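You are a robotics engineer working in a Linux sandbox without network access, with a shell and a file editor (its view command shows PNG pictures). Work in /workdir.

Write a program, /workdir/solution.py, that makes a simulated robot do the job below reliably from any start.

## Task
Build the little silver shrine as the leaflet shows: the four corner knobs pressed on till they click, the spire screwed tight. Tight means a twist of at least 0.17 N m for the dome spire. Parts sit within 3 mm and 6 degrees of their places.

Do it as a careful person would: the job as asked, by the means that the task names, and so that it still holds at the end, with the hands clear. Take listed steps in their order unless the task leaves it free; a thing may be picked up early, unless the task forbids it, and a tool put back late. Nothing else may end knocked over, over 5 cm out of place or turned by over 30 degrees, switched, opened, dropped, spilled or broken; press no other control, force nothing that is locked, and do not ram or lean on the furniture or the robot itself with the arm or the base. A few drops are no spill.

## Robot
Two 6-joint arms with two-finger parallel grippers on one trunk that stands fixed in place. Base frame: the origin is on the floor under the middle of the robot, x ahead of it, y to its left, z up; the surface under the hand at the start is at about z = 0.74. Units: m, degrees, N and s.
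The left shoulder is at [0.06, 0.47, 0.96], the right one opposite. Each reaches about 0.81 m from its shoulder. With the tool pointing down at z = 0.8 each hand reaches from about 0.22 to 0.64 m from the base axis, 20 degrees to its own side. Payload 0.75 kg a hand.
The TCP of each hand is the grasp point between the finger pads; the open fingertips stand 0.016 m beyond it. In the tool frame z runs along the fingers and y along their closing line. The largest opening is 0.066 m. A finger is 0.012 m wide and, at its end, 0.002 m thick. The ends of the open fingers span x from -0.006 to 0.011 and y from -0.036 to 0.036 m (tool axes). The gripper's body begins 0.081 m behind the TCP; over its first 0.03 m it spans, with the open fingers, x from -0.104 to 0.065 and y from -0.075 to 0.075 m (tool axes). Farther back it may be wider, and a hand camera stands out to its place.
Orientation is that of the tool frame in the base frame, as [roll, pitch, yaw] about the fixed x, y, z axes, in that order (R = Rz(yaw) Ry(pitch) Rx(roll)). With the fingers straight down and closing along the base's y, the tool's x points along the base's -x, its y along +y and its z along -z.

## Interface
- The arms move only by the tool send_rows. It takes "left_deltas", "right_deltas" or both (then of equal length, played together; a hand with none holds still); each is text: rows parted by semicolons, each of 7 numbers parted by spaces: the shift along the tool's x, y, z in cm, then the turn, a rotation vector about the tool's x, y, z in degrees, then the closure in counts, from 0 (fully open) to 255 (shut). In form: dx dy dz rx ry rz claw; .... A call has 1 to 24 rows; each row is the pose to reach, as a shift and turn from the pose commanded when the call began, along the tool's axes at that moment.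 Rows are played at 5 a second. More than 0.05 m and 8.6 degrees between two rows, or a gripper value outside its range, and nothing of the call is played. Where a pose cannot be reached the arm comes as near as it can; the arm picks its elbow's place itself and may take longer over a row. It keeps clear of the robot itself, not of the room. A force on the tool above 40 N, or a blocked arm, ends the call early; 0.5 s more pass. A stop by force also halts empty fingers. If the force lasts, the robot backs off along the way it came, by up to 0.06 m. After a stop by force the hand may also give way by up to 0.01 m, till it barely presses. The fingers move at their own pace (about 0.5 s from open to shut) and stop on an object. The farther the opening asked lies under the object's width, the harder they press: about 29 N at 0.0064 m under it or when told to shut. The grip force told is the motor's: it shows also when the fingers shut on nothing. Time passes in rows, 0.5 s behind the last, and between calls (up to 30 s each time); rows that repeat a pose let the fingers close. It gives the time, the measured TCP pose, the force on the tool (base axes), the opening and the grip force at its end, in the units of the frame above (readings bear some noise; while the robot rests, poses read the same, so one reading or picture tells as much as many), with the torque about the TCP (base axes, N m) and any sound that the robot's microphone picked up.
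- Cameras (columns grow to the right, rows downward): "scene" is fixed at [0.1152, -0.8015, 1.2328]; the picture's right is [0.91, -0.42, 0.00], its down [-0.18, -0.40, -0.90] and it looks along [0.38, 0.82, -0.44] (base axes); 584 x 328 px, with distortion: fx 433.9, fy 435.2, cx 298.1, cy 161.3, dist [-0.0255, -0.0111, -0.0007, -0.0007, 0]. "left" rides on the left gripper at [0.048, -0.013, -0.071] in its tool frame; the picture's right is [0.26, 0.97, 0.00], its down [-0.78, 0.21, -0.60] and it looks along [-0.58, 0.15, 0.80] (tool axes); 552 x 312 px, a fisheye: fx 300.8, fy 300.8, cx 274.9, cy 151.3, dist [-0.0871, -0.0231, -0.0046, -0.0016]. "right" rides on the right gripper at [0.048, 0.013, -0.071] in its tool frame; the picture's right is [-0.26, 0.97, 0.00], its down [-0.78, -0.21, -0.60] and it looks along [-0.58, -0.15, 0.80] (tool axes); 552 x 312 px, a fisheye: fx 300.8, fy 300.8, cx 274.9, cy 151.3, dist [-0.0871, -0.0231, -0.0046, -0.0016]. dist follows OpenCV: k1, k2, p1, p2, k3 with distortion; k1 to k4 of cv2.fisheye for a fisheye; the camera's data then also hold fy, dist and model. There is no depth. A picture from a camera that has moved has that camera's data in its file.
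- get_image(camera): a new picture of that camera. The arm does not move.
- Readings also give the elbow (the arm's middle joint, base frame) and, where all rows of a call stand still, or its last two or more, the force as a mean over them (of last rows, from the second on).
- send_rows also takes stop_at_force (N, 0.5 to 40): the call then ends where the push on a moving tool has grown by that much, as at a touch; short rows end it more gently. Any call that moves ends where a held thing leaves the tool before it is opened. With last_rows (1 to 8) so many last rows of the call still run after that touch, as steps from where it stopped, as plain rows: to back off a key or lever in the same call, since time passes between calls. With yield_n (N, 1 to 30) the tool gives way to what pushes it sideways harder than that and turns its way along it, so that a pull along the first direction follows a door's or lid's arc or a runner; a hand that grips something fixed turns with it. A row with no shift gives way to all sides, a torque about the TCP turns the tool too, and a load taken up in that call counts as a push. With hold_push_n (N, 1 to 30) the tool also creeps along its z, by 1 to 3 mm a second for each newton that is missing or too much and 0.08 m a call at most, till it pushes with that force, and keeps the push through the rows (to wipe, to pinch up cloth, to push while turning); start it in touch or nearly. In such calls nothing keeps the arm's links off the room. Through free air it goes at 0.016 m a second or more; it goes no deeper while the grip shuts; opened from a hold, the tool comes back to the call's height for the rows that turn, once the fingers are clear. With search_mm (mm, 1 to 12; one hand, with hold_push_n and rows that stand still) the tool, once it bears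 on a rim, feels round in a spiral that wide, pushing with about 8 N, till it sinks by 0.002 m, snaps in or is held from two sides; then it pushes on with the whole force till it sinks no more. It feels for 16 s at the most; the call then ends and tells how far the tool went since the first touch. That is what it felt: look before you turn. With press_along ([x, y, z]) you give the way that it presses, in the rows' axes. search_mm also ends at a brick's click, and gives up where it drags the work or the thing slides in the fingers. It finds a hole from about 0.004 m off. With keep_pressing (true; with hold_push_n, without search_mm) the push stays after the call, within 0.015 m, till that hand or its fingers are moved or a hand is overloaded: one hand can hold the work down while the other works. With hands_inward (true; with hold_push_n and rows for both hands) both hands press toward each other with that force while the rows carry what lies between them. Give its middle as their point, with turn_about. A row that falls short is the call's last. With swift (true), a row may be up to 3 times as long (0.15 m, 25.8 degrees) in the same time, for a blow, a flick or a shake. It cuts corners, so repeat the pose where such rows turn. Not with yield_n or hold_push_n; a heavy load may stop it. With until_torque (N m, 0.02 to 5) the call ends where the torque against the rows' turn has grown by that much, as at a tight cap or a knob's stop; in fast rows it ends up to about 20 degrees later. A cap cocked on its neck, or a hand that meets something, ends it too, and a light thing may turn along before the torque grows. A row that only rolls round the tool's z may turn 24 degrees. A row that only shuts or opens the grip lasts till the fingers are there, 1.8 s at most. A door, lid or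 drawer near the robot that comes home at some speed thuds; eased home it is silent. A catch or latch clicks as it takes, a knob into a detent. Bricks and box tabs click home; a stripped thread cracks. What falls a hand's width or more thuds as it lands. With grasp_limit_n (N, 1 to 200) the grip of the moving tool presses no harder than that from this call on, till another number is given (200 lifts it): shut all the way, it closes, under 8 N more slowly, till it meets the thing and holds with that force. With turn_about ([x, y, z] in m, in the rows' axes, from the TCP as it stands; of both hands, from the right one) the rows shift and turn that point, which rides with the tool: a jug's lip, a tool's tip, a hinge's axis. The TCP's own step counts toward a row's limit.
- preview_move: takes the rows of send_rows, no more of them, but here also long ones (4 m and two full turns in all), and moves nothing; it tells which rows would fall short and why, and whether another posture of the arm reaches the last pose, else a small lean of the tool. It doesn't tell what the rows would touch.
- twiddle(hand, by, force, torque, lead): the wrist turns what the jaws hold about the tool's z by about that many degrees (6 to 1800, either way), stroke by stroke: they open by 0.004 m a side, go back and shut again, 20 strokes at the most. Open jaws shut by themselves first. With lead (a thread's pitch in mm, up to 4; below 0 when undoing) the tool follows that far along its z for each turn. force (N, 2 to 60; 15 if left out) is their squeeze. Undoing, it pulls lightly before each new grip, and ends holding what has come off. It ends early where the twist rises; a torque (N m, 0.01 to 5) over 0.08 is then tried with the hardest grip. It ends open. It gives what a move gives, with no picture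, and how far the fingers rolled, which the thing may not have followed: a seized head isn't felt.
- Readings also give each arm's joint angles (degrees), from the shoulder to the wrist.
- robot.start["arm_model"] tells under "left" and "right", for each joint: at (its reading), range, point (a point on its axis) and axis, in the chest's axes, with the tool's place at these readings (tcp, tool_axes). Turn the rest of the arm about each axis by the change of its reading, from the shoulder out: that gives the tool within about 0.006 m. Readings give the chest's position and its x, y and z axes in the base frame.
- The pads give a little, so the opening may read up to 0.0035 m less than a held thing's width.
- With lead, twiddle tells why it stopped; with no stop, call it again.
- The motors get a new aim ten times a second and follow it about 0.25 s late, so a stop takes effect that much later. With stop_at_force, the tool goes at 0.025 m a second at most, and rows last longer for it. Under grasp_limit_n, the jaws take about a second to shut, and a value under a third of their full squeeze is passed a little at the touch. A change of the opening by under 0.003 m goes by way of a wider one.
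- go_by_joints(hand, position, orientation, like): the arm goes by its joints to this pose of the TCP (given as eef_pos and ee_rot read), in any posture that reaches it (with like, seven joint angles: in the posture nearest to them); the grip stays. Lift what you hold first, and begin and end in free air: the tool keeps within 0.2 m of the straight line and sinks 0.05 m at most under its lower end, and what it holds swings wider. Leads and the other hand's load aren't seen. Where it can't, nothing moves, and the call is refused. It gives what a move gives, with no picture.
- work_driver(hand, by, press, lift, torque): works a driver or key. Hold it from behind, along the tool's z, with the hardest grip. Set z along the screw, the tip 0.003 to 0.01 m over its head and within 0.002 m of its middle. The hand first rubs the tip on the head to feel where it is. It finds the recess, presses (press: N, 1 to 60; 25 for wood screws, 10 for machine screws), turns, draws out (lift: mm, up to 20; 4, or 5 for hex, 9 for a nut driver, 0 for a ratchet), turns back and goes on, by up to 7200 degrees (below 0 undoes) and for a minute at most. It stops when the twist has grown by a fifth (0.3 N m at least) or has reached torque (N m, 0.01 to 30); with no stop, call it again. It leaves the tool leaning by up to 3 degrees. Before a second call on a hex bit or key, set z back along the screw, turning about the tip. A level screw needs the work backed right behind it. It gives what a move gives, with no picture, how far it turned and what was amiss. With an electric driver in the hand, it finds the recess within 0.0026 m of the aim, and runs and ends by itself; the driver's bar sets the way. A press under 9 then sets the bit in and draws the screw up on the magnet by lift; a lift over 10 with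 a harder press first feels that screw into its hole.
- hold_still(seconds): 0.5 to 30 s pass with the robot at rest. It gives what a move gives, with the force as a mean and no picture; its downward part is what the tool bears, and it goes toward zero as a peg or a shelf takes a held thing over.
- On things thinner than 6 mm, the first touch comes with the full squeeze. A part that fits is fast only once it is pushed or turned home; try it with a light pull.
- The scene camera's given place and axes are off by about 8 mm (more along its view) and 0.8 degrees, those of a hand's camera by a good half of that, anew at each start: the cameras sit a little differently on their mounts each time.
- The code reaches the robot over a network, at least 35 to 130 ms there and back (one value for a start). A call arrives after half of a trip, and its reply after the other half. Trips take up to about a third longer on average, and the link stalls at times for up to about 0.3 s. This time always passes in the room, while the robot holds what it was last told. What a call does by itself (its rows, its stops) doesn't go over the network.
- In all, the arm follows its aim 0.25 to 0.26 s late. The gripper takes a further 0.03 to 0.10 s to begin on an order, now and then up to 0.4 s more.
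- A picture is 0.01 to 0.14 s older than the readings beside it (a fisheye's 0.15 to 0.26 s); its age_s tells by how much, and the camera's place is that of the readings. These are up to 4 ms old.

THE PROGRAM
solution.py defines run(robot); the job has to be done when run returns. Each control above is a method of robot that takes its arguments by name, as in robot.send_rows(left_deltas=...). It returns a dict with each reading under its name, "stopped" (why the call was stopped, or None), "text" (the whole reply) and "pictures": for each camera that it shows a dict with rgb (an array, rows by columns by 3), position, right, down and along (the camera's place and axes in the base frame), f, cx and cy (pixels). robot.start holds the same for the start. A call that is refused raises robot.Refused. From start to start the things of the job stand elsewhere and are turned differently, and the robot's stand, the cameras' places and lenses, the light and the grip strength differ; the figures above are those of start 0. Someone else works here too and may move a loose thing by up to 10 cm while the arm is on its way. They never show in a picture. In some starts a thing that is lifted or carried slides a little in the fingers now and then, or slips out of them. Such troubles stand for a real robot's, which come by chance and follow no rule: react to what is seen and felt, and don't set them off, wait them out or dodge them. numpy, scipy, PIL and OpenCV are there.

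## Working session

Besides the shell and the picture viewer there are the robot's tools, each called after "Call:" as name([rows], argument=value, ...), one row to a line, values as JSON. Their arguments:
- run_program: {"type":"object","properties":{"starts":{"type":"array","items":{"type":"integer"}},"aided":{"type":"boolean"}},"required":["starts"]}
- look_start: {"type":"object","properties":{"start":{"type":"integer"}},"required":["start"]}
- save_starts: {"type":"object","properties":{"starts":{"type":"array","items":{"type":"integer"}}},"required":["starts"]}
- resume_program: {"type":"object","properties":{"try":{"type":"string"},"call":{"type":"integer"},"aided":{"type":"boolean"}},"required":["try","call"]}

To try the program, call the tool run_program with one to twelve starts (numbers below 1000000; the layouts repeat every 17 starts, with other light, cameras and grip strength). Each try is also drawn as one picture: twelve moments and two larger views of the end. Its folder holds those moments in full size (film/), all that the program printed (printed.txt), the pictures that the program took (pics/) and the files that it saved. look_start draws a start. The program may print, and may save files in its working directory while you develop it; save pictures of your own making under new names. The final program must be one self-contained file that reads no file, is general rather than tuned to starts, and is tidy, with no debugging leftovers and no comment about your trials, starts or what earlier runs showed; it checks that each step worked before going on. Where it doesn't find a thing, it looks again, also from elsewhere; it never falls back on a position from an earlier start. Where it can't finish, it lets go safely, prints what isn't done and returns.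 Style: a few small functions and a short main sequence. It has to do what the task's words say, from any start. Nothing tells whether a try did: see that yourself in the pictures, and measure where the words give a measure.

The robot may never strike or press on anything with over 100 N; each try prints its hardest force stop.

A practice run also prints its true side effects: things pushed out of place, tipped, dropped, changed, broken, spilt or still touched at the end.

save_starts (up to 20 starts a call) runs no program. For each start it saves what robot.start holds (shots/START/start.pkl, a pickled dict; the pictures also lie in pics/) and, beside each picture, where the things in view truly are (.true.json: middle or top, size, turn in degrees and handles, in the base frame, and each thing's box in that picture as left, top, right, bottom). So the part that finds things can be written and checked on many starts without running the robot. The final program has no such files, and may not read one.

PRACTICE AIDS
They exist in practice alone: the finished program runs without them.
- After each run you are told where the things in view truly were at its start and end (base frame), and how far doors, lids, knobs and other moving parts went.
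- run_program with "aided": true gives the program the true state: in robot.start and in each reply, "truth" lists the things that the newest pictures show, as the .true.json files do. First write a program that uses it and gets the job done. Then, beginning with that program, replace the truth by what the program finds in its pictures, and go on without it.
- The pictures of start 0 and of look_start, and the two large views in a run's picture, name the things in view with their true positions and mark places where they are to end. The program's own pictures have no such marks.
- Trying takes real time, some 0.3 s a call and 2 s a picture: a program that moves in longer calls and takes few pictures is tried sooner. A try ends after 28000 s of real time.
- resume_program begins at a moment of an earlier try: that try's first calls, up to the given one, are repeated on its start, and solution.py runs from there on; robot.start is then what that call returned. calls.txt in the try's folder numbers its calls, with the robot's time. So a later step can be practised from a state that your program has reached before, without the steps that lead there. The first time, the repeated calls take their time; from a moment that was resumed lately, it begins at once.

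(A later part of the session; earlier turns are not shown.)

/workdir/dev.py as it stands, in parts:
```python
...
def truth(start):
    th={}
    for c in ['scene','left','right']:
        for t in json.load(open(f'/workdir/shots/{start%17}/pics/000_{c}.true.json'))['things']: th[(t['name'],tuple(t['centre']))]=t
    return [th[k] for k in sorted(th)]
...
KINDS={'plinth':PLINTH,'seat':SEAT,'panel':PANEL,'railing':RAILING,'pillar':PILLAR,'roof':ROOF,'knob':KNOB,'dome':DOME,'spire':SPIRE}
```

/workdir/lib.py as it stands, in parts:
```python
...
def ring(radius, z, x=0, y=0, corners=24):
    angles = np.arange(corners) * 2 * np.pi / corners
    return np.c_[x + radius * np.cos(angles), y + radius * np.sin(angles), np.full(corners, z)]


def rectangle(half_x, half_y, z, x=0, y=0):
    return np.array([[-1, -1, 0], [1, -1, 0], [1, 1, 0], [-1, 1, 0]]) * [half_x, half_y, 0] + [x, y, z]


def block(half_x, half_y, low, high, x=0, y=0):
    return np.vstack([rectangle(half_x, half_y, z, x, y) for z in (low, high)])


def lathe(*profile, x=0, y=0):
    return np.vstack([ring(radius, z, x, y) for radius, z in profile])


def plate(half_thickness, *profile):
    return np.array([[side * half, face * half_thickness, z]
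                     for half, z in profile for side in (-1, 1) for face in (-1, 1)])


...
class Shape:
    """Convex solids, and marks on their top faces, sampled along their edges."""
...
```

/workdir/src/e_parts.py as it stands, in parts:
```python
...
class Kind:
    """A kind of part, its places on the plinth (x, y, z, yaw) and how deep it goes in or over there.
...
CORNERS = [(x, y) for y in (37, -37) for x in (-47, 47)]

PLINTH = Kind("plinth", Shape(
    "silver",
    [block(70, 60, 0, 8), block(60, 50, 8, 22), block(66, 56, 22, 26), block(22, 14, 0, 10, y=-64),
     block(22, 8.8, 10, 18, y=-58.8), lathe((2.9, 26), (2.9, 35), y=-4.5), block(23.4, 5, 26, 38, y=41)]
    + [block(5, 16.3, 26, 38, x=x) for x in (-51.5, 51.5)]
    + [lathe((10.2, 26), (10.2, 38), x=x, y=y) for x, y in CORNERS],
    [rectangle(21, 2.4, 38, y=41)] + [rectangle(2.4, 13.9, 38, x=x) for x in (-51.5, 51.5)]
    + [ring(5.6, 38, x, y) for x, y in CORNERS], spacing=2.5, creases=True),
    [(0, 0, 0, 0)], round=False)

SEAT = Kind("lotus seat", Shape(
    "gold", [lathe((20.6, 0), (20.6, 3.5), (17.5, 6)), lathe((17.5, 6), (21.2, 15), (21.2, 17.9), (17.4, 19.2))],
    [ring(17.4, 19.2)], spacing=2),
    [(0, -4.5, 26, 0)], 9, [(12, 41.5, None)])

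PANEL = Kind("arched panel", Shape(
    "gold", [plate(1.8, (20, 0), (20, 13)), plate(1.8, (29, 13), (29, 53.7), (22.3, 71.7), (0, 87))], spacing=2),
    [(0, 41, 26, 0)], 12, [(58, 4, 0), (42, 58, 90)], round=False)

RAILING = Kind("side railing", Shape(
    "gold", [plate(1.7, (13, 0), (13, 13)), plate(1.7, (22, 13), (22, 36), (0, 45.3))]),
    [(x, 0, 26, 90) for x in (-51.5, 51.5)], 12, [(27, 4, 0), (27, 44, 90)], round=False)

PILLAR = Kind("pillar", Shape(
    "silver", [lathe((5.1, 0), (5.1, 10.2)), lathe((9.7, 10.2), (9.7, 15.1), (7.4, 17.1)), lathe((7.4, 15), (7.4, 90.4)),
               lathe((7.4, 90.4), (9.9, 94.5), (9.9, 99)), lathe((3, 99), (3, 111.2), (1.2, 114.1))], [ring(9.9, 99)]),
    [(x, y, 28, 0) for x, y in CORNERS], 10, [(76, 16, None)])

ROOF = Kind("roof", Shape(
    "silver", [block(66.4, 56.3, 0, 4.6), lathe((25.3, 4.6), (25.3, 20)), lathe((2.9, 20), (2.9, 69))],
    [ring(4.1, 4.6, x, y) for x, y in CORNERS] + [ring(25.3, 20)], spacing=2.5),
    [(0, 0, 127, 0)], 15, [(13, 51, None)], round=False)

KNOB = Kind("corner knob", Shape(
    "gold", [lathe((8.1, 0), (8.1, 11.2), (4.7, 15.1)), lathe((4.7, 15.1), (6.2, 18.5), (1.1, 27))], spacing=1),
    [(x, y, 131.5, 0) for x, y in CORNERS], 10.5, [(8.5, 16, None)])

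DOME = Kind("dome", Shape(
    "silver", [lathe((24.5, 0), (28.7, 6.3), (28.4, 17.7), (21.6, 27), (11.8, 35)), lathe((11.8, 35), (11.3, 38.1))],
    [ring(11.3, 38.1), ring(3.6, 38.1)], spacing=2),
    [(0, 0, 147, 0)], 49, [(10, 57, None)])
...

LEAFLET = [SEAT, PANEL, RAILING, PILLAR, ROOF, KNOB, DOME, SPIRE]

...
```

```bash
cd /workdir; cat x_exp1.py hook.py x_truth.py build.py dev.py dry.py sh.py f1.py k1.py
```

```text
DEV = open('dev.txt', 'w')
def say(*a): print('[%s]' % LOG[-1].get('n', ''), *a, file=DEV, flush=True)
U6 = np.array([MM]*3 + [DEG]*3)
def slack_about(point, pose, sigmas):
    lever = np.eye(6); lever[:3, 3:] = np.cross(np.eye(3), pose[:3, 3] - point).T
    return lever @ np.diag((np.array(sigmas)*U6)**2) @ lever.T
def claw_for(w): return int(np.clip(round(255*(1 - w/FULL_OPENING)), 0, 255))
def travel(b, a, goal, rest=2): return a.follow(plan_way(b, a, goal), rest=rest)
def screens(b, part): return [(o.kind.shape, o.pose) for o in b.parts if o is not part and length(o.pose[:2,3]-part.pose[:2,3]) < .13]
def true_of(pic_reply, kind, near):
    T = [t for t in pic_reply.get('truth', []) if KINDS.get(t['name'].split()[-1]) is kind]
    if T: t = min(T, key=lambda t: length(np.array(t['centre']) - near)); return t['centre'], t['yaw'], t['tilt'], t['foot_top_z']
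def look(b, a):
    p = a.look()
    if a.load is not None: a.load.pose = a.tool @ a.hold
    return p
def see_held(a, p, sig):
    f = Fit(p, a.load.kind.shape, a.hold, slack_about(apply(a.hold, a.grasp.point), a.hold, sig), camera=a.mount)
    say('  held %.2f %.2f' % (f.score, f.seen), step_to(a.hold, f.pose)/U6, 'pt', apply(f.pose, a.grasp.point)/MM, 'open %.1f' % (a.opening/MM))
    tag('held', kind=a.load.kind.name, guess=a.hold, pose=f.pose, pic=p.n)
    if f.score > .3: a.hold = f.pose
    a.load.pose = a.tool @ a.hold
def ease(a, goal, point):
    a.slide(shift(.005*Z) @ goal, pace=.012, rest=1); e0 = apply(a.tool, point) - apply(goal, point); a.trim(shift(.005*Z) @ goal, point); e1 = apply(a.tool, point) - apply(goal, point)
    a.slide(goal, pace=.003, rest=1); say('  ease', e0/MM, e1/MM, (apply(a.tool, point) - apply(goal, point))/MM)
def pick(b, a, part, g):
    a.claw = claw_for(g.wide); travel(b, a, shift(HOVER*Z) @ part.pose @ g.tool); p = look(b, a)
    f = Fit(p, part.kind.shape, part.pose, np.array([6, 6, 2, 1, 1, 2])*U6, reach=20, screens=screens(b, part))
    say('  seen %.2f %.2f' % (f.score, f.seen), step_to(part.pose, f.pose)/U6, true_of(LOG[-1]['reply'], part.kind, part.pose[:3,3]))
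    tag('seen', kind=part.kind.name, guess=part.pose, pose=f.pose, pic=p.n)
    if f.score < .3: raise Trouble('not seen')
    part.pose = f.pose; goal = part.pose @ g.tool; pt = apply(inverse(g.tool), g.point)
    a.slide(shift(.028*Z) @ goal); ease(a, goal, pt); hold = inverse(a.tool) @ part.pose
    a.set_opening(0, rest=3); say('  shut %.1f' % (a.opening/MM), a.force, step_to(goal, a.tool)/U6)
    if not -.005 < a.opening - g.width < .002: raise Trouble('missed')
    a.hold = shift((apply(hold, g.point) - pt)*[1, 0, 1]) @ inverse(g.tool); a.load, a.grasp = part, g
    ok = a.slide(shift(.016*Z) @ a.tool, pace=.008) and a.slide(lifted(a, a.tool, a.tool[2,3] + .03), rest=2)
    if not ok or a.opening < g.width - .005: a.load = None; raise Trouble('dropped')
    see_held(a, look(b, a), [2, 1, 2, 1, 2.5, 1])
def release(b, a, pose):
    a.load.pose = pose; a.load = None; a.set_opening(a.grasp.ajar, rest=2); a.slide(shift(.012*Z) @ a.tool, pace=.006); a.slide(lifted(a, a.tool, a.tool[2,3] + .04), rest=2)
def best_spin(b, a, goal):
    g = Grasp(inverse(a.hold), a.grasp.point, a.grasp.width, 0); k = a.load.kind; S = range(0, 24, 1 if k.round else 12)
    c = put_costs(b, a, k, g, goal, b.others(a.load), S)
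    if c.min() == np.inf: c = put_costs(b, a, k, a.grasp, goal, b.others(a.load), S)
    if c.min() == np.inf: raise Trouble('no way to put')
    return SPINS[c.argmin()]
def put_down(b, a, goal):
    goal = goal @ best_spin(b, a, goal); T = goal @ inverse(a.hold)
    travel(b, a, shift(.03*Z) @ T, rest=1); a.slide(shift(.004*Z) @ T, pace=.01, rest=1); a.slide(shift(-.002*Z) @ T, pace=.003, rest=1); say('  put', step_to(T, a.tool)/U6, a.force)
    P = shift(((a.tool @ a.hold)[:3,3] - goal[:3,3])*[1,1,0]) @ goal; release(b, a, P)
def see_shrine(b, a, p, sig, reach=0):
    roof = [o for o in b.built() if o.kind is ROOF]; m = (roof + [b.plinth])[0]
    f = Fit(p, m.kind.shape, m.pose, np.array(sig)*U6, reach=reach, screens=screens(b, m) + ([(a.load.kind.shape, a.load.pose)] if a.load is not None and length(a.load.pose[:2,3]-m.pose[:2,3]) >= .13 else []))
    say('  shrine %.2f %.2f' % (f.score, f.seen), step_to(m.pose, f.pose)/U6, true_of(LOG[-1]['reply'], PLINTH, m.pose[:3,3]))
    tag('shrine', kind=m.kind.name, guess=m.pose, pose=f.pose, pic=p.n)
    if f.score > .25: b.move_shrine(f.pose @ inverse(m.place))
def builtin(a, rows=2, **kw):
    kw['press_along'] = (a.tool[:3,:3].T @ -Z).round(4).tolist()
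    a.send([a.aim]*rows, **kw); a.aim = None
def wiggle(a, point, radius, push):
    q0 = a.aim; T = a.forward(q0); Jm = np.array([(apply(a.forward(q0 + 1e-4*e), point) - apply(T, point))/1e-4 for e in np.eye(6)]).T
    down = a.backward(shift(-push*Z) @ T) - q0; W = np.linalg.pinv(Jm[:2, 3:5])
    aims = [q0 + down + np.r_[0, 0, 0, W @ (radius*min(1, (k+2)/18)*np.array([np.cos(k*np.pi/3.5), np.sin(k*np.pi/3.5)])), 0] for k in range(22)]
    a.send(aims + [q0 + down]*2)
def insert(b, a, place, method):
    part = a.load; k = part.kind; place = place @ best_spin(b, a, b.plinth.pose @ place)
    goal = lambda h: shift(h*Z) @ b.plinth.pose @ place @ inverse(a.hold)
    gap = lambda: (apply(a.tool, a.hold[:3,3]) - (b.plinth.pose @ place)[:3,3])/MM
    if k is ROOF:
        T = goal(k.depth + .04); travel(b, a, lifted(a, shift(.15*unit(T[:3,0]*[1,1,0])) @ T, 0)); p = look(b, a); see_held(a, p, [1, .5, 1, .5, 1.5, 1]); see_shrine(b, a, p, [3, 3, 2, .7, .7, 1.5], 10)
    travel(b, a, goal(k.depth + .025)); p = look(b, a); see_held(a, p, [1, .5, 1, .5, 1.5, 1])
    if k is not ROOF: see_shrine(b, a, p, [3, 3, 2, .7, .7, 1.5], 10)
    a.slide(goal(k.depth + .008), pace=.008, rest=1); say('  above', gap()); a.trim(goal(k.depth + .008), a.hold[:3,3]); say('  trimmed', gap(), turn_of(a.tool @ inverse(goal(0)))/DEG)
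    a.follow([a.q], rest=0); p = look(b, a)
    if k is not ROOF: see_shrine(b, a, p, [1, 1, 1, .4, .4, .6])
    a.trim(goal(k.depth + .008), a.hold[:3,3]); say('  trimmed', gap(), turn_of(a.tool @ inverse(goal(0)))/DEG, a.force)
    a.slide(shift(-(gap()[2]*MM - k.depth + .008)*Z) @ a.tool, pace=.003, rest=1); say('  down', gap(), a.force, 'depth', k.depth/MM)
    for again in range(3):
        if gap()[2] < k.depth/MM - 4: break
        if method == 0: builtin(a, hold_push_n=8, search_mm=5); say('  search', gap(), a.force, extra(a.reply)); a.take_aim(); say('  resync', gap(), a.force); break
        else: wiggle(a, a.hold[:3,3], (4 + 2*again)*MM, .002); say('  wiggle', gap(), a.force)
    if gap()[2] > 2: a.slide(shift(-(gap()[2]*MM + .004)*Z) @ a.tool, pace=.004, rest=1); say('  home', gap(), a.force)
    look(b, a); say('  truth', true_of(LOG[-1]['reply'], k, a.load.pose[:3,3]))
    if k is SPIRE:
        for again in range(4):
            r = a.note(a.robot.twiddle(hand=a.side, by=900, force=15, torque=.22, lead=1)); a.aim = None; say('  twiddle', gap(), a.force, r['stopped'], extra(r)); look(b, a); say('  truth', true_of(LOG[-1]['reply'], k, a.load.pose[:3,3]), true_of(LOG[-1]['reply'], PLINTH, a.load.pose[:3,3]))
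            if r['stopped'] or 'twist' in r['text']: break
    elif k is KNOB or method == 0:
        builtin(a, rows=10, hold_push_n=22 if k is KNOB else 6); say('  pressed', gap(), a.force, extra(a.reply)); a.take_aim(); say('  resync', gap(), a.force)
    else:
        for d in (.01, .01): a.send([a.backward(shift(-d*Z) @ a.forward(a.aim))]*3); say('  own press', gap(), a.force, (a.q - a.aim)/DEG)
        a.send([a.q - JOINT_SAG]*3); say('  relaxed', gap(), a.force)
    part.place = place; release(b, a, b.plinth.pose @ place); look(b, a); say('  end truth', true_of(LOG[-1]['reply'], k, part.pose[:3,3]), 'wanted', apply(part.pose, k.high[2]/2*Z).round(4).tolist())
def park(b, a): travel(b, a, shift([.27, -.42*a.sign, 1.06]) @ pointing_down(0), rest=0)
STATIONS = {'right': [(.3, -.4), (.45, -.4), (.42, -.15)], 'left': [(.45, .15), (.3, 0)]}
def survey(b, a):
    pics = []
    for i, (x, y) in enumerate(STATIONS[a.side]):
        c = np.array([x, y, 1.0])
        for w in (-100, -35, 35, 100)[::1 - 2*(i % 2)]:
            a.follow(a.through([shift(c) @ pointing_down(a.bearing(c) + w*DEG)]), rest=2); pics.append(a.look())
    return pics
def cal(b, arms):
    S = []; place = b.plinth.pose
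    for a in arms:
        tag('survey', side=a.side); pics = survey(b, a); c = place[:3, 3]; be = a.bearing(c); tag('cal', side=a.side)
        for yaw, lean, tw in ((-70,20,0),(0,25,0),(50,10,40),(130,20,-30)):
            for d, more in ((.2,0),(.24,10),(.28,15),(.32,25),(.38,35),(.44,45)):
                P = a.viewing(c + .02*Z, pointing_down(be + yaw*DEG*a.sign, min(lean+more,55)*DEG, be + tw*DEG), d)
                if a.room(P) > 0 and P[2,3] > .92: break
            else: continue
            travel(b, a, P); pics.append(a.look())
        f = find_mount(a, pics); say(a.side, 'mount', round(f.score, 2), step_to(nominal_mount(a.sign), a.mount)/MM)
        for p in pics:
            f = Fit(p, PLINTH.shape, place, [.02]*3 + [4*DEG]*3, reach=36, spreads=(6,4,3,2,1.3,1.1))
            if f.score > .42 and f.seen > .7: S.append((p, 'plinth', inverse(p.pose) @ f.pose)); say(p.n, round(f.score,2), round(f.seen,2), step_to(place, f.pose)/U6)
        park(b, a)
    places = {'plinth': place}; r = find_offsets(arms, S, places); say(np.abs(r).max(0))
    for a in arms: say(a.offsets/DEG, a.base_error/MM)
    say('plinth', vec(place), vec(places['plinth'])); return (places['plinth'][:3,3] - place[:3,3])*[1,1,0]
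def spots(b, arms, part):
    pts = b.others(part); r = length(part.kind.shape.cloud[:, :2]).max(); out = []
    for x in np.arange(b.board[0,0] + r*.75 + .01, b.board[1,0] - r*.75, .015):
        for y in np.arange(b.board[0,1] + r*.75 + .01, b.board[1,1] - r*.75, .015):
            c = np.array([x, y, TRAY_TOP]); free = length(pts[pts[:,2] > TRAY_TOP + .002, :2] - c[:2]).min() - r; ds = length(c[:2] - b.plinth.pose[:2,3])
            if free > .01: out.append((sum(max(0, length(c[:2] - a.shoulder[:2]) - .54)/.02 for a in arms) + max(0, .05 - free)/.01 + max(0, .19 - ds)/.02, c))
    out.sort(key=lambda e: e[0]); return [shift(c) for _, c in out[:8:3]]
def checkpoint(name, b, arms):
    st = dict(n=max(l.get('n', 0) for l in LOG), parts=[(p.kind.name, p.pose, p.place) for p in b.parts], holders=b.holders, board=b.board, easel=b.easel, arms=[(a.shoulder, a.offsets, a.base_error, a.mount, a.claw, a.aim) for a in arms])
    tag('checkpoint', label=name, state=st); pickle.dump(LOG, open('log.pkl', 'wb'))
@logged
def run(robot):
    A, B = arms = Arm(robot, 'right'), Arm(robot, 'left'); b = truth_bench(robot.start['truth']); method = int(round(b.plinth.pose[0,3]*1000)) % 2; say('method', method, len(b.parts))
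    park(b, B); off = cal(b, arms); b = truth_bench(robot.start['truth'], off)
    for k in LEAFLET:
        for place in k.places:
            try:
                checkpoint(k.name, b, arms)
                if not b.loose(k): raise Trouble('none left')
                c, g, _, part = min((plan_move(b, A, p, [b.plinth.pose @ place]) + (p,) for p in b.loose(k)), key=lambda e: e[0])
                if g is None or (k in (ROOF, DOME, SPIRE) and -g.tool[2,2] < .99):
                    if k in (PANEL, RAILING, PILLAR): raise Trouble('no plan')
                    c, g, goal, a = min((plan_move(b, a, part, spots(b, {a, A}, part)) + (a,) for a in arms), key=lambda e: e[0])
                    if g is None: raise Trouble('no relay')
                    say('== relay', k.name, a.side, 'cost %.1f lean %.0f' % (c, np.arccos(-g.tool[2,2])/DEG), vec(goal))
                    if a is B: park(b, A)
                    try: pick(b, a, part, g); put_down(b, a, goal)
                    finally:
                        if a is B: park(b, B)
                    c, g, _ = plan_move(b, A, part, [b.plinth.pose @ place])
                    if g is None: raise Trouble('no plan after relay')
                say('==', k.name, 'cost %.1f lean %.0f width %.0f' % (c, np.arccos(-g.tool[2,2])/DEG, g.width/MM), 't', A.reply['time_s'])
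                pick(b, A, part, g); insert(b, A, place, method)
            except (Trouble, robot.Refused) as e:
                say('TROUBLE', k.name, repr(e)); A.load = B.load = None; A.aim = B.aim = None
                A.set_opening(min(A.opening + .01, FULL_OPENING), rest=2); A.slide(lifted(A, A.tool, A.tool[2,3] + .05))
    park(b, A); say('done t', A.reply['time_s'])

# ---- development only
import pickle, time
np.set_printoptions(precision=2, suppress=True, linewidth=200)
LOG = []
def vec(T): return np.r_[T[:3,3]/MM, turn_of(T)/DEG]
def extra(r): return [l for l in r['text'].split('\n') if l and not l.startswith(('left_','right_','chest','time_s','left j','right j','truth','stops so far','stopped in'))]
def tag(name, **kw): LOG.append(dict(call='tag', name=name, n=LOG[-1].get('n', 0), reply=LOG[-1]['reply'], **kw))
def slim(r, n):
    r = dict(r); r['pictures'] = {k: dict(v) for k, v in r.get('pictures', {}).items()}
    for k, v in r['pictures'].items(): cv2.imwrite('p%04d_%s.png' % (n, k), np.asarray(v.pop('rgb'), np.uint8)[..., ::-1])
    return r
class Tap:
    def __init__(s, robot): s.robot = robot; s.start = robot.start; s.Refused = robot.Refused; s.n = 0; LOG.append(dict(call='start', reply=slim(robot.start, 0)))
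    def __getattr__(s, name):
        def call(**kw):
            s.n += 1
            r = getattr(s.robot, name)(**kw); LOG.append(dict(call=name, n=s.n, args=kw, reply=slim(r, s.n)))
            e = extra(r)
            if name != 'get_image' and (e or r.get('stopped')): say('   #%d' % s.n, name, r.get('stopped'), e)
            return r
        return call
_look = Arm.look
def look(self):
    p = _look(self); LOG[-1].update(side=self.side, q=self.q, opening=self.opening, offsets=self.offsets, base=self.base_error, mount=self.mount); p.n = LOG[-1]['n']; return p
Arm.look = look
def logged(main):
    def run(robot):
        t = time.process_time()
        try: main(Tap(robot))
        finally:
            print('cpu', round(time.process_time() - t, 1), 'calls', LOG[-1].get('n')); pickle.dump(LOG, open('log.pkl', 'wb'))
    return run
KINDS={'plinth':PLINTH,'seat':SEAT,'panel':PANEL,'railing':RAILING,'pillar':PILLAR,'roof':ROOF,'knob':KNOB,'dome':DOME,'spire':SPIRE}
def truth_bench(things, off=np.zeros(3)):
    b = Bench()
    for t in things:
        k = KINDS.get(t['name'].split()[-1])
        if k is None: continue
        P = shift(np.add(t['centre'], off)) @ turn(t['yaw']*DEG*Z) @ turn(t['tilt']*DEG*Y) @ shift(-t['size'][2]/2*Z)
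        if k is PLINTH: P = P @ shift([0, .009, 0])
        b.parts.append(Part(k, P, np.eye(4) if k is PLINTH else None))
    c = np.mean([p.pose[:2, 3] for p in b.loose(PILLAR)], 0) + [.05, .17]
    b.board = np.array([c - [.155, .315], c + [.155, .315]]); b.easel = max(p.pose[0, 3] for p in b.parts) + .035
    b.holders = np.vstack([apply(p.pose, (ring(14, 10) if p.kind is PILLAR else np.vstack([np.linspace([-24, y, 11], [24, y, 11], 12) for y in (-7, 7)]))*MM) for p in b.parts if p.kind in (PILLAR, PANEL, RAILING)])
    return b
import sys,glob
# build.py [extra files...]  -> solution.py (src/[a-y]*.py + extras) ; also lib.py without extras
base=''.join(open(f).read() for f in sorted(glob.glob('/workdir/src/[a-y]_*.py')))
open('/workdir/lib.py','w').write(base)
if len(sys.argv)>1 and sys.argv[1]=='lib':sys.exit()
open('/workdir/solution.py','w').write(base+''.join('\n'+open(f).read() for f in sys.argv[1:]))
from lib import *
import pickle,json,glob,time
np.set_printoptions(precision=2,suppress=True,linewidth=200)
def fake(side,start=0):
    class R: pass
    R.start=pickle.load(open(f'/workdir/shots/{start%17}/start.pkl','rb'));return Arm(R,side)
def overlay(pic,items,sc=3,pad=15,camera=None,full=False,text='',**kw):
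    cam=pic.pose if camera is None else camera
    T=[Trace(pic,cam,s,p,**kw) for s,p in items];A=np.vstack([t.pixels for t in T]+[np.zeros((0,2))])
    if full or not len(A):x0,y0,x1,y1=0,0,552,312
    else:x0,y0=np.maximum(A.min(0)-pad,0).astype(int);x1,y1=(A.max(0)+pad).astype(int)
    im=cv2.resize(pic.rgb[y0:y1,x0:x1,::-1].astype(np.uint8),None,fx=sc,fy=sc,interpolation=cv2.INTER_CUBIC)
    for t in T:
        for u,o in zip(t.pixels,t.outline):cv2.circle(im,tuple(((u-[x0,y0]+.5)*sc*4-2).astype(int)),3,(255,0,255) if o else (255,128,0),-1,cv2.LINE_AA,2)
    if text:cv2.putText(im,text,(3,14),0,.5,(0,255,255),1)
    return im
def sheet(ims,cols,f='/workdir/v/a.png'):
    h=max(i.shape[0] for i in ims);w=max(i.shape[1] for i in ims);rows=(len(ims)+cols-1)//cols
    M=np.zeros((rows*h,cols*w,3),np.uint8)
    for k,i in enumerate(ims): M[k//cols*h:k//cols*h+i.shape[0],k%cols*w:k%cols*w+i.shape[1]]=i
    cv2.imwrite(f,M)
def truth(start):
    th={}
    for c in ['scene','left','right']:
        for t in json.load(open(f'/workdir/shots/{start%17}/pics/000_{c}.true.json'))['things']: th[(t['name'],tuple(t['centre']))]=t
    return [th[k] for k in sorted(th)]
def oldpic(arm,p):
    arm.q=arm.backward(np.block([[p['tcp'][1],p['tcp'][0][:,None]],[0,0,0,1]]));arm.opening=p['w'];return Picture(p,arm)
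def vec(T):return np.r_[T[:3,3]/MM,turn_of(T)/DEG]
class Run:
    def __init__(s,name):
        s.dir=glob.glob(f'/workdir/runs/{name}')[0];s.L=pickle.load(open(s.dir+'/log.pkl','rb'));s.start=s.L[0]['reply'];s.arms={h:Arm(s,h) for h in('right','left')}
        s.P={l['n']:l for l in s.L if l['call']=='get_image' and 'side' in l};s.final()
    def final(s):
        for l in s.P.values():a=s.arms[l['side']];a.offsets,a.base_error,a.mount=l['offsets'],l['base'],l['mount']
    def pic(s,n):
        l=s.P[n];a=s.arms[l['side']];a.q,a.opening=l['q'],l['opening'];d=dict(l['reply']['pictures'][l['side']]);d['rgb']=cv2.imread(s.dir+'/p%04d_%s.png'%(n,l['side']))[...,::-1];p=Picture(d,a);p.n=n;return p
    def tagged(s):
        out=[];t=None
        for l in s.L:
            if l['call']=='tag':t=l;out.append((l,[]))
            elif l['call']=='get_image' and out:out[-1][1].append(l['n'])
        return out
KINDS={'plinth':PLINTH,'seat':SEAT,'panel':PANEL,'railing':RAILING,'pillar':PILLAR,'roof':ROOF,'knob':KNOB,'dome':DOME,'spire':SPIRE}
# kinematic dry run: no physics, blank pictures
import sys,pickle,numpy as np,json,importlib,os;os.makedirs('/tmp/d'+sys.argv[1],exist_ok=True);os.chdir('/tmp/d'+sys.argv[1])
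sys.path.insert(0,'/workdir');import solution as S
from dev import truth
class R:
    Refused=Exception
    def __init__(s,n):
        s.start=pickle.load(open(f'/workdir/shots/{n}/start.pkl','rb'));s.start['truth']=truth(n);s.r={k:v for k,v in s.start.items() if k not in('pictures',)};s.P={};s.t=0
        for h in('left','right'):
            P=S.shift(s.r[h+'_eef_pos']);P[:3,:3]=S.Rotation.from_euler('xyz',s.r[h+'_ee_rot'],degrees=True).as_matrix();s.P[h]=P
        s.A={h:S.Arm(s,h) for h in s.P}
    def out(s):
        for h,P in s.P.items():
            P=s.A[h].forward(s.A[h].backward(P)+S.JOINT_SAG);s.r[h+'_eef_pos']=P[:3,3].tolist();s.r[h+'_ee_rot']=S.Rotation.from_matrix(P[:3,:3]).as_euler('xyz',degrees=True).tolist()
        s.t+=.7;return dict(s.r,text='',stopped=None,time_s=s.t)
    def go_by_joints(s,hand,position,orientation):
        P=S.shift(position);P[:3,:3]=S.Rotation.from_euler('xyz',orientation,degrees=True).as_matrix();s.P[hand]=P;return s.out()
    def send_rows(s,**kw):
        for h in s.P:
            if h+'_deltas' in kw:
                rows=np.array([r.split() for r in kw[h+'_deltas'].split(';')],float);assert len(rows)<=24;prev=s.P[h];s.t+=.2*len(rows)
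                for r in rows:
                    P=s.P[h]@S.shift(r[:3]/100)@S.turn(r[3:6]*S.DEG);e=S.step_to(prev,P);assert S.length(e[:3])<.05 and S.length(e[3:])<8.6*S.DEG,e;prev=P
                    if s.A[h].room(P)<-.1:print('LIMIT',h,s.A[h].backward(P)/S.DEG)
                s.P[h]=P;s.r[h+'_gripper_width']=.0661*(1-r[6]/255) if r[6]<255 else W[0]-.001
        return s.out()
    def twiddle(s,**kw):return dict(s.out(),stopped='tight')
    def get_image(s,camera):return dict(pictures={camera:s.start['pictures'][camera]},text='')
W=[0]
class F:
    def __init__(s,p,shape,guess,*a,**k):s.pose,s.score,s.seen=guess,.9,1
S.Fit=F;S.find_offsets=lambda a,s,p:np.zeros((1,6));_p=S.pick
def pk(b,a,part,g):W[0]=g.width;return _p(b,a,part,g)
S.pick=pk
r=R(int(sys.argv[1]));S.run(r);print('time',r.t)
# sh.py run cols scale n[:x0,y0,x1,y1]...
import sys;from dev import *
d=glob.glob(f'/workdir/runs/{sys.argv[1]}')[0];ims=[]
for k in sys.argv[4:]:
    k=k.split(':');i=cv2.imread(glob.glob(d+'/p%04d_*.png'%int(k[0]))[0])
    if len(k)>1: x0,y0,x1,y1=map(int,k[1].split(','));i=i[y0:y1,x0:x1]
    i=cv2.resize(i,None,fx=float(sys.argv[3]),fy=float(sys.argv[3]),interpolation=cv2.INTER_CUBIC);cv2.putText(i,k[0],(3,14),0,0.5,(0,255,255),1);ims.append(i)
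sheet(ims,int(sys.argv[2]))
import sys,re
# f1.py run [kinds..]: one line per step
for run in sys.argv[1:]:
    print('----',run);cur=None
    for l in open(f'/workdir/runs/{run}/dev.txt'):
        l=l.rstrip()
        if '==' in l:
            if cur:print(cur)
            cur=l[:60].replace('  ',' ')
        elif cur is not None:
            m=re.match(r'\[\d+\]\s+(down|wiggle|search|home) (\[[^\]]*\])',l)
            if m:cur+=' | '+m[1][0]+' '+' '.join('%.1f'%float(x) for x in m[2][1:-1].split())
            m=re.search(r'end truth \(\[([^\]]*)\], (\S+), (\d+).*wanted \[([^\]]*)\]',l)
            if m:cur+=' => '+' '.join('%.0f'%((float(a)-float(b))*1000) for a,b in zip(m[1].split(','),m[4].split(',')))+' tilt '+m[3]
            if 'TROUBLE' in l:cur+=' '+l[:70]
    print(cur)
from dev import *
import sys
def rq(a,rep):
    P=shift(rep[a.side+'_eef_pos']);P[:3,:3]=Rotation.from_euler('xyz',rep[a.side+'_ee_rot'],degrees=True).as_matrix();return a.backward(P)
def jac(a,q):
    T=a.forward(q);return np.array([step_to(T,a.forward(q+1e-5*e))/1e-5 for e in np.eye(6)]).T
def rows_of(name):
    r=Run(name);aim={};q={};out=[]
    for l in r.L:
        if l['call'] in('start','get_image','tag'):continue
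        A=l['args'];rep=l['reply']
        if l['call']=='go_by_joints':
            h=A['hand'];a=r.arms[h];P=shift(A['position']);P[:3,:3]=Rotation.from_euler('xyz',A['orientation'],degrees=True).as_matrix();new=a.backward(P);nr=0
        elif l['call']=='send_rows':
            h='right' if 'right_deltas' in A else 'left';a=r.arms[h];rows=np.array([x.split() for x in A[h+'_deltas'].split(';')],float);nr=len(rows)
            new=None if aim.get(h) is None or rep['stopped'] or 'hold_push_n' in A or 'out of reach' in rep['text'] else a.backward(a.forward(aim[h])@shift(rows[-1,:3]/100)@turn(rows[-1,3:6]*DEG))
        else: h=A.get('hand','right');a=r.arms[h];new=None;nr=0
        qq=rq(a,rep)
        if new is not None and aim.get(h) is not None:
            W=np.r_[rep[h+'_contact_force'],rep[h+'_wrist_torque']]
            out.append(dict(n=l['n'],h=h,q=qq,dq=qq-q[h],daim=new-aim[h],lag=qq-new,tau=jac(a,qq).T@W,W=W,nr=nr,t=rep['time_s']))
        aim[h]=new;q[h]=qq
    return out
if __name__=='__main__':
  for name in sys.argv[1:]:
    D=[d for d in rows_of(name) if d['h']=='right'];print(name,len(D))
    for j in range(6):
        x=np.array([d['lag'][j] for d in D]);y=np.array([d['tau'][j] for d in D])
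        f=least_squares(lambda p:p[0]*(x-p[1])-y,[-50,0],loss='soft_l1',f_scale=.05 if j>2 else .3);print('  j%d K %.1f  zero %.2f deg  resid %.3f  lag pct'%(j,f.x[0],f.x[1]/DEG,np.median(abs(f.fun))*1.5),np.percentile(x,[2,15,50,85,98])/DEG)
```

View /workdir/start0/pics/000_scene.png

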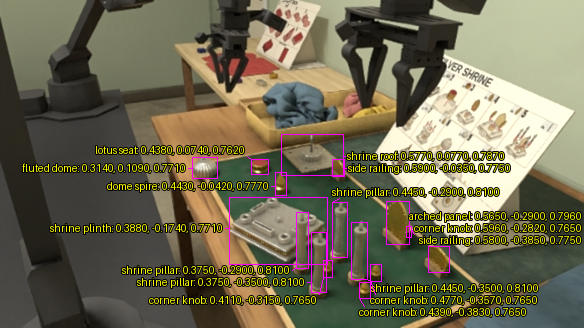

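```bash
cd /workdir; ls runs; ls runs/009_start9 | head -30; ls runs/009_start9 | wc -l; du -sh runs; cat tab.py; cat t12.py; cat k8.py; nproc; free -g
```

```text
002_start1
003_start3
004_start20
004_start3
005_start20
005_start3
005_start37
005_start54
006_start19
006_start3
006_start38
006_start57
006_start76
006_start95
007_start10
007_start8
007_start9
008_start8
008_start9
009_start10
009_start11
009_start13
009_start16
009_start5
009_start7
009_start8
009_start9
010_start0
010_start1
calls.txt
dev.txt
film
film.png
log.pkl
p0000_left.png
p0000_right.png
p0000_scene.png
p0005_right.png
p0007_right.png
p0009_right.png
p0011_right.png
p0013_right.png
p0015_right.png
p0017_right.png
p0019_right.png
p0021_right.png
p0023_right.png
p0025_right.png
p0027_right.png
p0029_right.png
p0033_left.png
p0035_left.png
p0037_left.png
p0039_left.png
p0041_left.png
p0043_left.png
p0045_left.png
p0047_left.png
p0049_left.png
122
680M	runs
import json,pickle
for s in range(17):
    th={}
    for c in ['scene','left','right']:
        for t in json.load(open(f'shots/{s}/pics/000_{c}.true.json'))['things']:
            th[(t['name'],tuple(t['centre']))]=t
    d=pickle.load(open(f'shots/{s}/start.pkl','rb'))
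    print('START',s,d['left_eef_pos'],d['right_eef_pos'],d['pictures']['scene']['position'],d['pictures']['scene']['along'],len(th))
    for k,t in sorted(th.items()):
        ex={a:b for a,b in t.items() if a not in('name','centre','size','yaw','tilt','foot_top_z','box')}
        print('  ',t['name'],t['centre'],t['size'],t['yaw'],t['tilt'],t['foot_top_z'],ex)
from dev import *
exec(open('x_truth.py').read())
import sys
for s in map(int,sys.argv[1:]):
    b=truth_bench(truth(s));A=fake('right',s);t0=time.time();out=[]
    for k in LEAFLET:
        free=list(k.places)
        for p in b.loose(k):
            c,g,goal=plan_move(b,A,p,[b.plinth.pose@free[0]])
            out.append('%s:%s'%(k.name.split()[-1][:3],'-' if g is None else '%.0f/%.0f%s'%(c,np.arccos(-g.tool[2,2])/DEG,'e' if k in(PANEL,RAILING) and g.width>.01 else '')))
            p.place=free.pop(0);p.pose=b.plinth.pose@p.place
    print(s,' '.join(out),'%.0fs'%(time.time()-t0),flush=True)
from dev import *
import re,collections
O=sum((pickle.load(open(f'runs/010_start{s}/body.pkl','rb')) for s in (0,1)),[])
C=collections.Counter(re.sub(r'[\d.]+ m and [\d.]+ deg','',o[2])[:110] for o in O)
for k,v in C.most_common(14):print(v,k)
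A={h:fake(h) for h in('right','left')};R=[]
for h,q,t in O:
    if 'joint 6' in t or 'REFUSED' in t:continue
    a=A[h];T=a.forward(q);bad='body' in t
    if not bad and 'in reach' not in t:continue
    R.append((h,q,T,bad,t))
print(len(R),sum(r[3] for r in R))
for h,q,T,bad,t in sorted([r for r in R if r[3]],key=lambda r:r[2][1,3]*A[r[0]].sign)[::2]:
    m=re.search(r'row (\d): the arm.*short by ([\d.]+)',t)
    print(h[0],'q',(q/DEG).round().astype(int),'tcp',T[:3,3],'z',T[:3,2],'x',T[:3,0],m[1],m[2])
pickle.dump(R,open('body.pkl','wb'))
2
               total        used        free      shared  buff/cache   available
Mem:               3           0           3           0           0           3
Swap:              0           0           0
```

```bash
cd /workdir
python3 - <<'E'
s=open('src/e_parts.py').read()
old=s[s.index('PLINTH = Kind'):s.index('LEAFLET = ')]
new='''PLINTH = Kind("plinth", Shape(
    "silver",
    [block(70, 60, 0, 7), block(60, 50, 7, 21), block(66, 56, 21, 24.5), block(21.9, 14, 0, 9.3, y=-64),
     block(21.9, 8.4, 9.3, 17.5, y=-58.4), lathe((2.85, 24.5), (2.85, 33.8), y=-4), block(23.3, 5, 24.5, 38, y=40)]
    + [block(5.1, 16.3, 24.5, 38, x=x) for x in (-50, 50)]
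    + [lathe((10.3, 24.5), (10.3, 38), x=x, y=y) for x, y in CORNERS],
    [rectangle(20.8, 2.45, 38, y=40)] + [rectangle(2.45, 13.8, 38, x=x) for x in (-50, 50)]
    + [ring(6, 38, x, y) for x, y in CORNERS], spacing=2.5, creases=True),
    [(0, 0, 0, 0)], round=False)

SEAT = Kind("lotus seat", Shape(
    "gold", [lathe((20.6, 0), (20.6, 3.5), (17.5, 6)), lathe((17.5, 6), (21.2, 15), (21.2, 17.9), (17.4, 19.2))],
    [ring(17.4, 19.2)], spacing=2),
    [(0, -4, 24.5, 0)], 9.3, [(12, 41.5, None)])

PANEL = Kind("arched panel", Shape(
    "gold", [plate(1.8, (20, 0), (20, 13)), plate(1.8, (29, 13), (29, 53.7), (22.3, 71.7), (0, 87))], spacing=2),
    [(0, 40, 25, 0)], 13, [(58, 4, 0)], round=False)

RAILING = Kind("side railing", Shape(
    "gold", [plate(1.7, (13, 0), (13, 13)), plate(1.7, (22, 13), (22, 36), (0, 45.3))]),
    [(x, 0, 25, 90) for x in (-50, 50)], 13, [(27, 4, 0)], round=False)

PILLAR = Kind("pillar", Shape(
    "silver", [lathe((5.1, 0), (5.1, 10.2)), lathe((9.7, 10.2), (9.7, 15.1), (7.4, 17.1)), lathe((7.4, 15), (7.4, 90.4)),
               lathe((7.4, 90.4), (9.9, 94.5), (9.9, 99)), lathe((3, 99), (3, 111.2), (1.2, 114.1))], [ring(9.9, 99)]),
    [(x, y, 25, 0) for x, y in CORNERS], 13, [(76, 16, None)])

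ROOF = Kind("roof", Shape(
    "silver", [block(66.4, 56.3, 0, 4.6), lathe((25.3, 4.6), (25.3, 20)), lathe((2.9, 20), (2.9, 69))],
    [ring(4.1, 4.6, x, y) for x, y in CORNERS] + [ring(25.3, 20)], spacing=2.5),
    [(0, 0, 124, 0)], 15, [(13, 51, None)], round=False)

KNOB = Kind("corner knob", Shape(
    "gold", [lathe((8.1, 0), (8.1, 11.2), (4.7, 15.1)), lathe((4.7, 15.1), (6.2, 18.5), (1.1, 27))], spacing=1),
    [(x, y, 129, 0) for x, y in CORNERS], 10, [(8.5, 16, None)])

DOME = Kind("dome", Shape(
    "silver", [lathe((24.5, 0), (28.7, 6.3), (28.4, 17.7), (21.6, 27), (11.8, 35)), lathe((11.8, 35), (11.3, 38.1))],
    [ring(11.3, 38.1), ring(3.6, 38.1)], spacing=2),
    [(0, 0, 144, 0)], 49, [(10, 57, None)])

SPIRE = Kind("spire", Shape(
    "gold", [lathe((12.8, 0), (12.8, 12.9), (6.6, 14.9)), lathe((6.6, 14.9), (10.9, 24.5), (1, 50.1))]),
    [(0, 0, 186, 0)], 7, [(9, 25, None)])

'''
new=new.replace('lathe((5.1, 0), (5.1, 10.2)), lathe((9.7, 10.2), (9.7, 15.1), (7.4, 17.1))','lathe((5.1, 0), (5.1, 13)), lathe((9.7, 13), (9.7, 15.1), (7.4, 17.1))')
open('src/e_parts.py','w').write(s.replace(old,new))
E
python3 build.py lib; python3 - <<'E'
from dev import *
for s in range(17):
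    print(s,end=': ')
    for t in truth(s):
        k=t['name'].split()[-1]
        if k in KINDS and k not in('pillar','panel','railing'): print('%s(%.0f,%.0f,%.0f%s%s)'%(k[:2],t['centre'][0]*1000,t['centre'][1]*1000,t['centre'][2]*1000-700,' y%.0f'%t['yaw'] if k in('plinth',) else '',' T%d'%t['tilt'] if t['tilt']>2 else ''),end=' ')
    print('pa',[(round(t['centre'][0]*1000),round(t['centre'][1]*1000)) for t in truth(s) if 'panel' in t['name']])
print({t['name'] for s in range(17) for t in truth(s)})
E
grep -h "seen" runs/009_start9/dev.txt | cut -c1-70; head -50 runs/009_start9/dev.txt | cut -c1-120
```

```text
0: kn(411,-315,65) kn(439,-383,65) kn(477,-357,65) kn(596,-282,65) sp(443,-42,77) do(314,109,71) se(438,74,62) pl(388,-174,71 y116) ro(577,77,87) pa [(565, -290)]
1: kn(270,-171,65) kn(435,-428,65) kn(541,-304,65) kn(590,-160,53) sp(328,165,50 T98) do(394,-23,71) se(316,69,62) pl(398,-226,71 y165) ro(521,39,87) pa [(515, -340)]
2: kn(334,-199,65) kn(375,-251,65) kn(496,-271,65) kn(638,-304,53) sp(439,221,50 T99) do(328,182,67 T25) se(318,-263,62) pl(436,-150,71 y-90) ro(487,21,87) pa [(565, -290)]
3: kn(322,-216,65) kn(333,-142,65) kn(386,-519,53) kn(641,-403,53) sp(486,-31,77) do(295,92,68 T29) se(523,-265,62) pl(436,-150,71 y-90) ro(566,75,87) pa [(565, -290)]
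4: kn(354,-201,65) kn(364,-539,48 T86) kn(499,-270,65) kn(585,-420,53) sp(313,140,65) do(347,72,71) se(275,-176,62) pl(452,-143,71 y-90) ro(475,35,87) pa [(515, -340)]
5: kn(263,-235,65) kn(265,-318,65) kn(325,-483,53) kn(592,-349,48 T86) sp(278,-83,77) do(316,34,71) se(582,-179,59 T35) pl(391,-183,71 y2) ro(344,192,84 T7) pa [(515, -290)]
6: kn(336,-276,53) kn(343,-230,53) kn(390,-380,65) kn(653,-290,65) sp(440,45,77) do(378,65,71) se(545,-337,62) pl(538,-120,71 y-173) ro(575,85,87) pa [(615, -290)]
7: kn(285,-411,48 T86) kn(470,-535,53) kn(502,-370,65) kn(509,-439,65) sp(336,25,77) do(569,-231,71) se(336,-55,62) pl(371,-235,71 y12) ro(395,147,84 T6) pa [(565, -340)]
8: kn(266,-439,65) kn(486,-240,65) kn(570,-395,65) kn(573,-140,65) sp(572,63,77) do(265,134,71) se(500,-181,62) pl(386,-150,71 y-90) ro(454,62,87) pa [(515, -290)]
9: kn(287,-202,65) kn(310,-255,65) kn(358,-325,65) kn(446,-299,65) sp(274,-96,77) do(290,10,71) se(378,123,62) pl(440,-87,71 y-169) ro(475,85,87) pa [(515, -290)]
10: kn(397,-406,65) kn(424,-510,53) kn(441,-437,65) kn(464,-141,65) sp(298,-65,77) do(389,-28,71) se(570,-203,62) pl(349,-182,71 y102) ro(356,94,87) pa [(515, -290)]
11: kn(272,-325,65) kn(292,-383,65) kn(456,-391,65) kn(467,-280,65) sp(260,-126,77) do(279,200,59) se(402,-24,62) pl(382,-146,71 y-173) ro(532,79,87) pa [(515, -290)]
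12: kn(296,-238,53) kn(351,-255,65) kn(359,-516,53) kn(605,-243,65) sp(332,123,77) do(439,208,59) se(412,-22,62) pl(442,-147,71 y-13) ro(449,82,87) pa [(565, -290)]
13: kn(236,-442,53) kn(297,-387,65) kn(543,-262,65) kn(545,-211,65) sp(369,97,77) do(347,195,65 T16) se(434,-20,62) pl(421,-166,71 y86) ro(475,85,87) pa [(515, -290)]
14: kn(288,-430,53) kn(324,-403,65) kn(476,-358,65) kn(652,-344,47 T104) sp(452,191,50 T98) do(354,155,59) se(352,-253,62) pl(480,-180,71 y-78) ro(525,35,87) pa [(565, -340)]
15: kn(313,-278,65) kn(340,-351,65) kn(424,-565,53) kn(532,-411,65) sp(418,141,65) do(385,5,71) se(316,40,62) pl(536,-203,71 y13) ro(500,-11,87) pa [(565, -340)]
16: kn(295,-401,53) kn(521,-350,65) kn(528,-316,65) kn(535,-240,65) sp(291,111,65) do(411,-5,71) se(298,-344,59 T37) pl(407,-162,71 y136) ro(541,27,87) pa [(565, -340)]
{'shrine plinth', 'arched panel', 'shrine roof', 'dome spire', 'corner knob', 'side railing', 'shrine pillar', 'lotus seat', 'fluted dome'}
[56]   seen 0.64 0.70 [-1.18 -1.27  2.51  0.09  0.06 -0.24] ([0.378, 0
[82]   seen 0.52 0.83 [ 1.34 -2.27 -0.17 -0.01  0.27 -0.67] ([0.515, -
[115]   seen 0.72 1.00 [ 3.23  0.54 -0.04 -0.03 -0.99  0.93] ([0.53, -
[142]   seen 0.88 1.00 [ 2.2  -1.35  0.27  0.18  0.19  0.1 ] ([0.325, 
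[171]   seen 0.86 1.00 [ 2.75 -1.57  0.22  0.2   0.26 -0.24] ([0.395, 
[202]   seen 0.86 0.82 [ 2.82 -1.4   0.98  0.01  0.02  0.29] ([0.395, 
[232]   seen 0.81 1.00 [ 2.76 -1.7   0.78  0.18  0.2  -0.09] ([0.325, 
[260]   seen 0.73 0.63 [-2.67  3.21  1.19 -0.27 -0.02  0.74] ([0.475, 
[279]   seen 0.74 0.67 [ 0.9  -3.72  2.91  0.12 -0.17 -0.15] ([0.408, 
[311]   seen 0.91 1.00 [ 2.61 -1.5   1.19  0.12 -0.06 -0.  ] ([0.446, 
[335]   seen 0.87 1.00 [ 1.33 -1.61  1.07 -0.08  0.05  0.03] ([0.287, 
[362]   seen 0.86 1.00 [ 1.74 -1.18  1.47 -0.01 -0.27  0.02] ([0.31, -
[391]   seen 0.80 1.00 [ 2.79 -2.1   1.19  0.02  0.16  0.07] ([0.358, 
[420]   seen 0.57 0.87 [-2.31 -1.68  1.58  0.43  0.08  0.17] ([0.29, 0
[448]   seen 0.70 1.00 [-1.94 -1.74  0.33  0.41 -0.14  0.16] ([0.274, 
[] method 0 16
[29] right mount 0.97 [-3.61 -1.3   5.57  0.66  3.79 -2.85]
[29] 9 0.54 0.76 [-15.61  11.89 -11.45   2.18   1.51   0.44]
[29] 13 0.58 1.0 [-17.72   5.2    1.33   1.77   2.75   1.09]
[29] 25 0.67 0.83 [-14.12  -5.22 -12.28  -1.31   2.31   1.13]
[29] 27 0.59 0.73 [-15.07  -2.73 -14.52   0.02   3.3    1.51]
[29] 29 0.56 0.9 [ -3.64 -16.05 -16.04  -2.6    1.79  -0.23]
[52] left mount 1.0 [ 7.87 -0.49 -8.52  1.27  0.55 -3.93]
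[52] 35 0.6 0.72 [ -0.39 -17.33   4.45  -3.68   1.48   2.49]
[52] 43 0.65 0.89 [-11.87 -10.4  -15.11  -2.52   1.72   2.44]
[52] 45 0.64 0.85 [-12.63  -9.56 -13.97  -2.97   2.31   2.11]
[52] 49 0.57 0.97 [-10.23  -6.01 -12.18  -3.34   3.55   2.54]
[52] 52 0.53 1.0 [ 20.14 -10.91  10.37  -2.15   3.05   4.16]
[54] [0.48 0.71 0.94 0.68 0.76 0.45]
[54] [ 0.93  0.39 -0.51 -1.8  -1.58  1.76] [-0.18  0.43  2.4 ]
[54] [-0.23  0.51 -0.48  3.49  1.38  1.67] [ 0.17 -0.43  2.67]
[54] plinth [ 441.72  -95.83  752.     -0.     -0.   -169.  ] [ 446.48  -92.25  751.82    0.09   -0.17 -168.27]
[54] == lotus seat cost 8.1 lean 31 width 42 t 52.4
[56]   seen 0.64 0.70 [-1.18 -1.27  2.51  0.09  0.06 -0.24] ([0.378, 0.123, 0.762], 80.0, 0, [0.752, 0.772])
[61]   ease [-2.48 -2.95 -3.1 ] [-0.4   0.33 -2.78] [-1.56 -0.63 -2.91]
[62]   shut 40.8 [ -5.8 -10.5   2.9] [-0.47 -0.82 -2.81 -0.13  0.4   0.17]
[65]   held 0.47 0.72 [ 1.06  0.08 -3.15 -0.13 -0.24  0.03] pt [0.85 0.05 5.08] open 40.8
[67]   held 0.54 0.72 [ 0.29 -0.03 -0.14  0.01  0.29 -0.  ] pt [1.08 0.03 4.97] open 40.8
[67]   shrine 0.56 0.32 [-0.5  -2.13  0.91 -0.62 -0.38  0.67] ([0.44, -0.087, 0.771], -169.0, 0, [0.752, 0.79])
[68]   above [-0.95  0.56 16.25]
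[69]   trimmed [-0.1   0.08 15.45] [ 0.11 -0.23 -0.24]
[71]   shrine 0.41 0.27 [ 0.2  -0.33 -0.43 -0.08 -0.42 -0.14] ([0.44, -0.087, 0.771], -169.0, 0, [0.752, 0.79])
[71]   trimmed [-0.24  0.16 15.58] [ 0.2   0.29 -0.1 ] [ 0.5 -0.5  2.3]
[72]   down [-0.52  0.36  2.21] [-1.1 -0.4  5.5] depth 9.0
[73]   home [-0.01  0.44  1.71] [-7.9 -7.2 14.6]
[74]   truth ([0.442, -0.092, 0.786], 26.0, 1, [0.776, 0.796])
[75]   pressed [-0.11  0.39  1.81] [-3.5 -4.5  8.1] []
[76]   resync [-0.22  0.4   1.7 ] [-3.9 -5.8  2.4]
[80]   end truth ([0.442, -0.092, 0.786], 25.0, 0, [0.776, 0.796]) wanted [0.4448, -0.0899, 0.788]
[80] == arched panel cost 0.2 lean 0 width 4 t 136.7
[82]   seen 0.52 0.83 [ 1.34 -2.27 -0.17 -0.01  0.27 -0.67] ([0.515, -0.29, 0.796], -90.0, 0, [0.753, 0.84])
[88]   ease [ 1.3  -1.6   3.85] [0.51 0.16 1.17] [ 0.51 -0.84 -0.76]
[89]   shut 2.6 [10.7  3.3  1.4] [-0.01 -0.91 -0.76 -0.19 -0.12  0.18]
[92]   held 0.73 0.44 [-1.5   1.97 -0.19 -1.43 -0.76 -0.36] pt [0.93 0.52 9.07] open 2.8
[94]   held 0.38 0.44 [ 0.02 -0.04 -0.06  0.04  0.15  0.01] pt [0.8  0.52 9.  ] open 2.8
[94]   shrine 0.70 0.36 [ 0.49  1.77 -1.63  0.55  0.06  0.05] ([0.44, -0.087, 0.771], -169.0, 0, [0.752, 0.79])
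[95]   above [-1.89  0.29 16.64]
[98]   trimmed [ 1.18  1.31 14.34] [-0.09 -0.48  0.24]
[100]   shrine 0.62 0.26 [-0.11 -0.43  0.43  0.17 -0.03  0.18] ([0.44, -0.087, 0.771], -169.0, 0, [0.752, 0.79])
[103]   trimmed [-0.83  0.16 13.15] [-0.59  0.09 -0.04] [-0.7  0.   1.3]
[104]   down [ 2.32  1.46 12.26] [ 1.6  2.1 17.3] depth 12.0
[105]    #105 send_rows stopped in row 2 (right hand): it sank and bears again, or is held from two sides; the commanded
[105]   search [ 0.54  3.84 -0.82] [ 0.6 -0.2  6.1] ['the right tool went since the first touch: [-0.0011, 0.0024, -0.01
[106]   resync [ 0.44  3.63 -0.61] [-2.8 -4.1 -0.4]
[107]   truth ([0.45, -0.133, 0.821], -169.0, 3, [0.777, 0.864])
```

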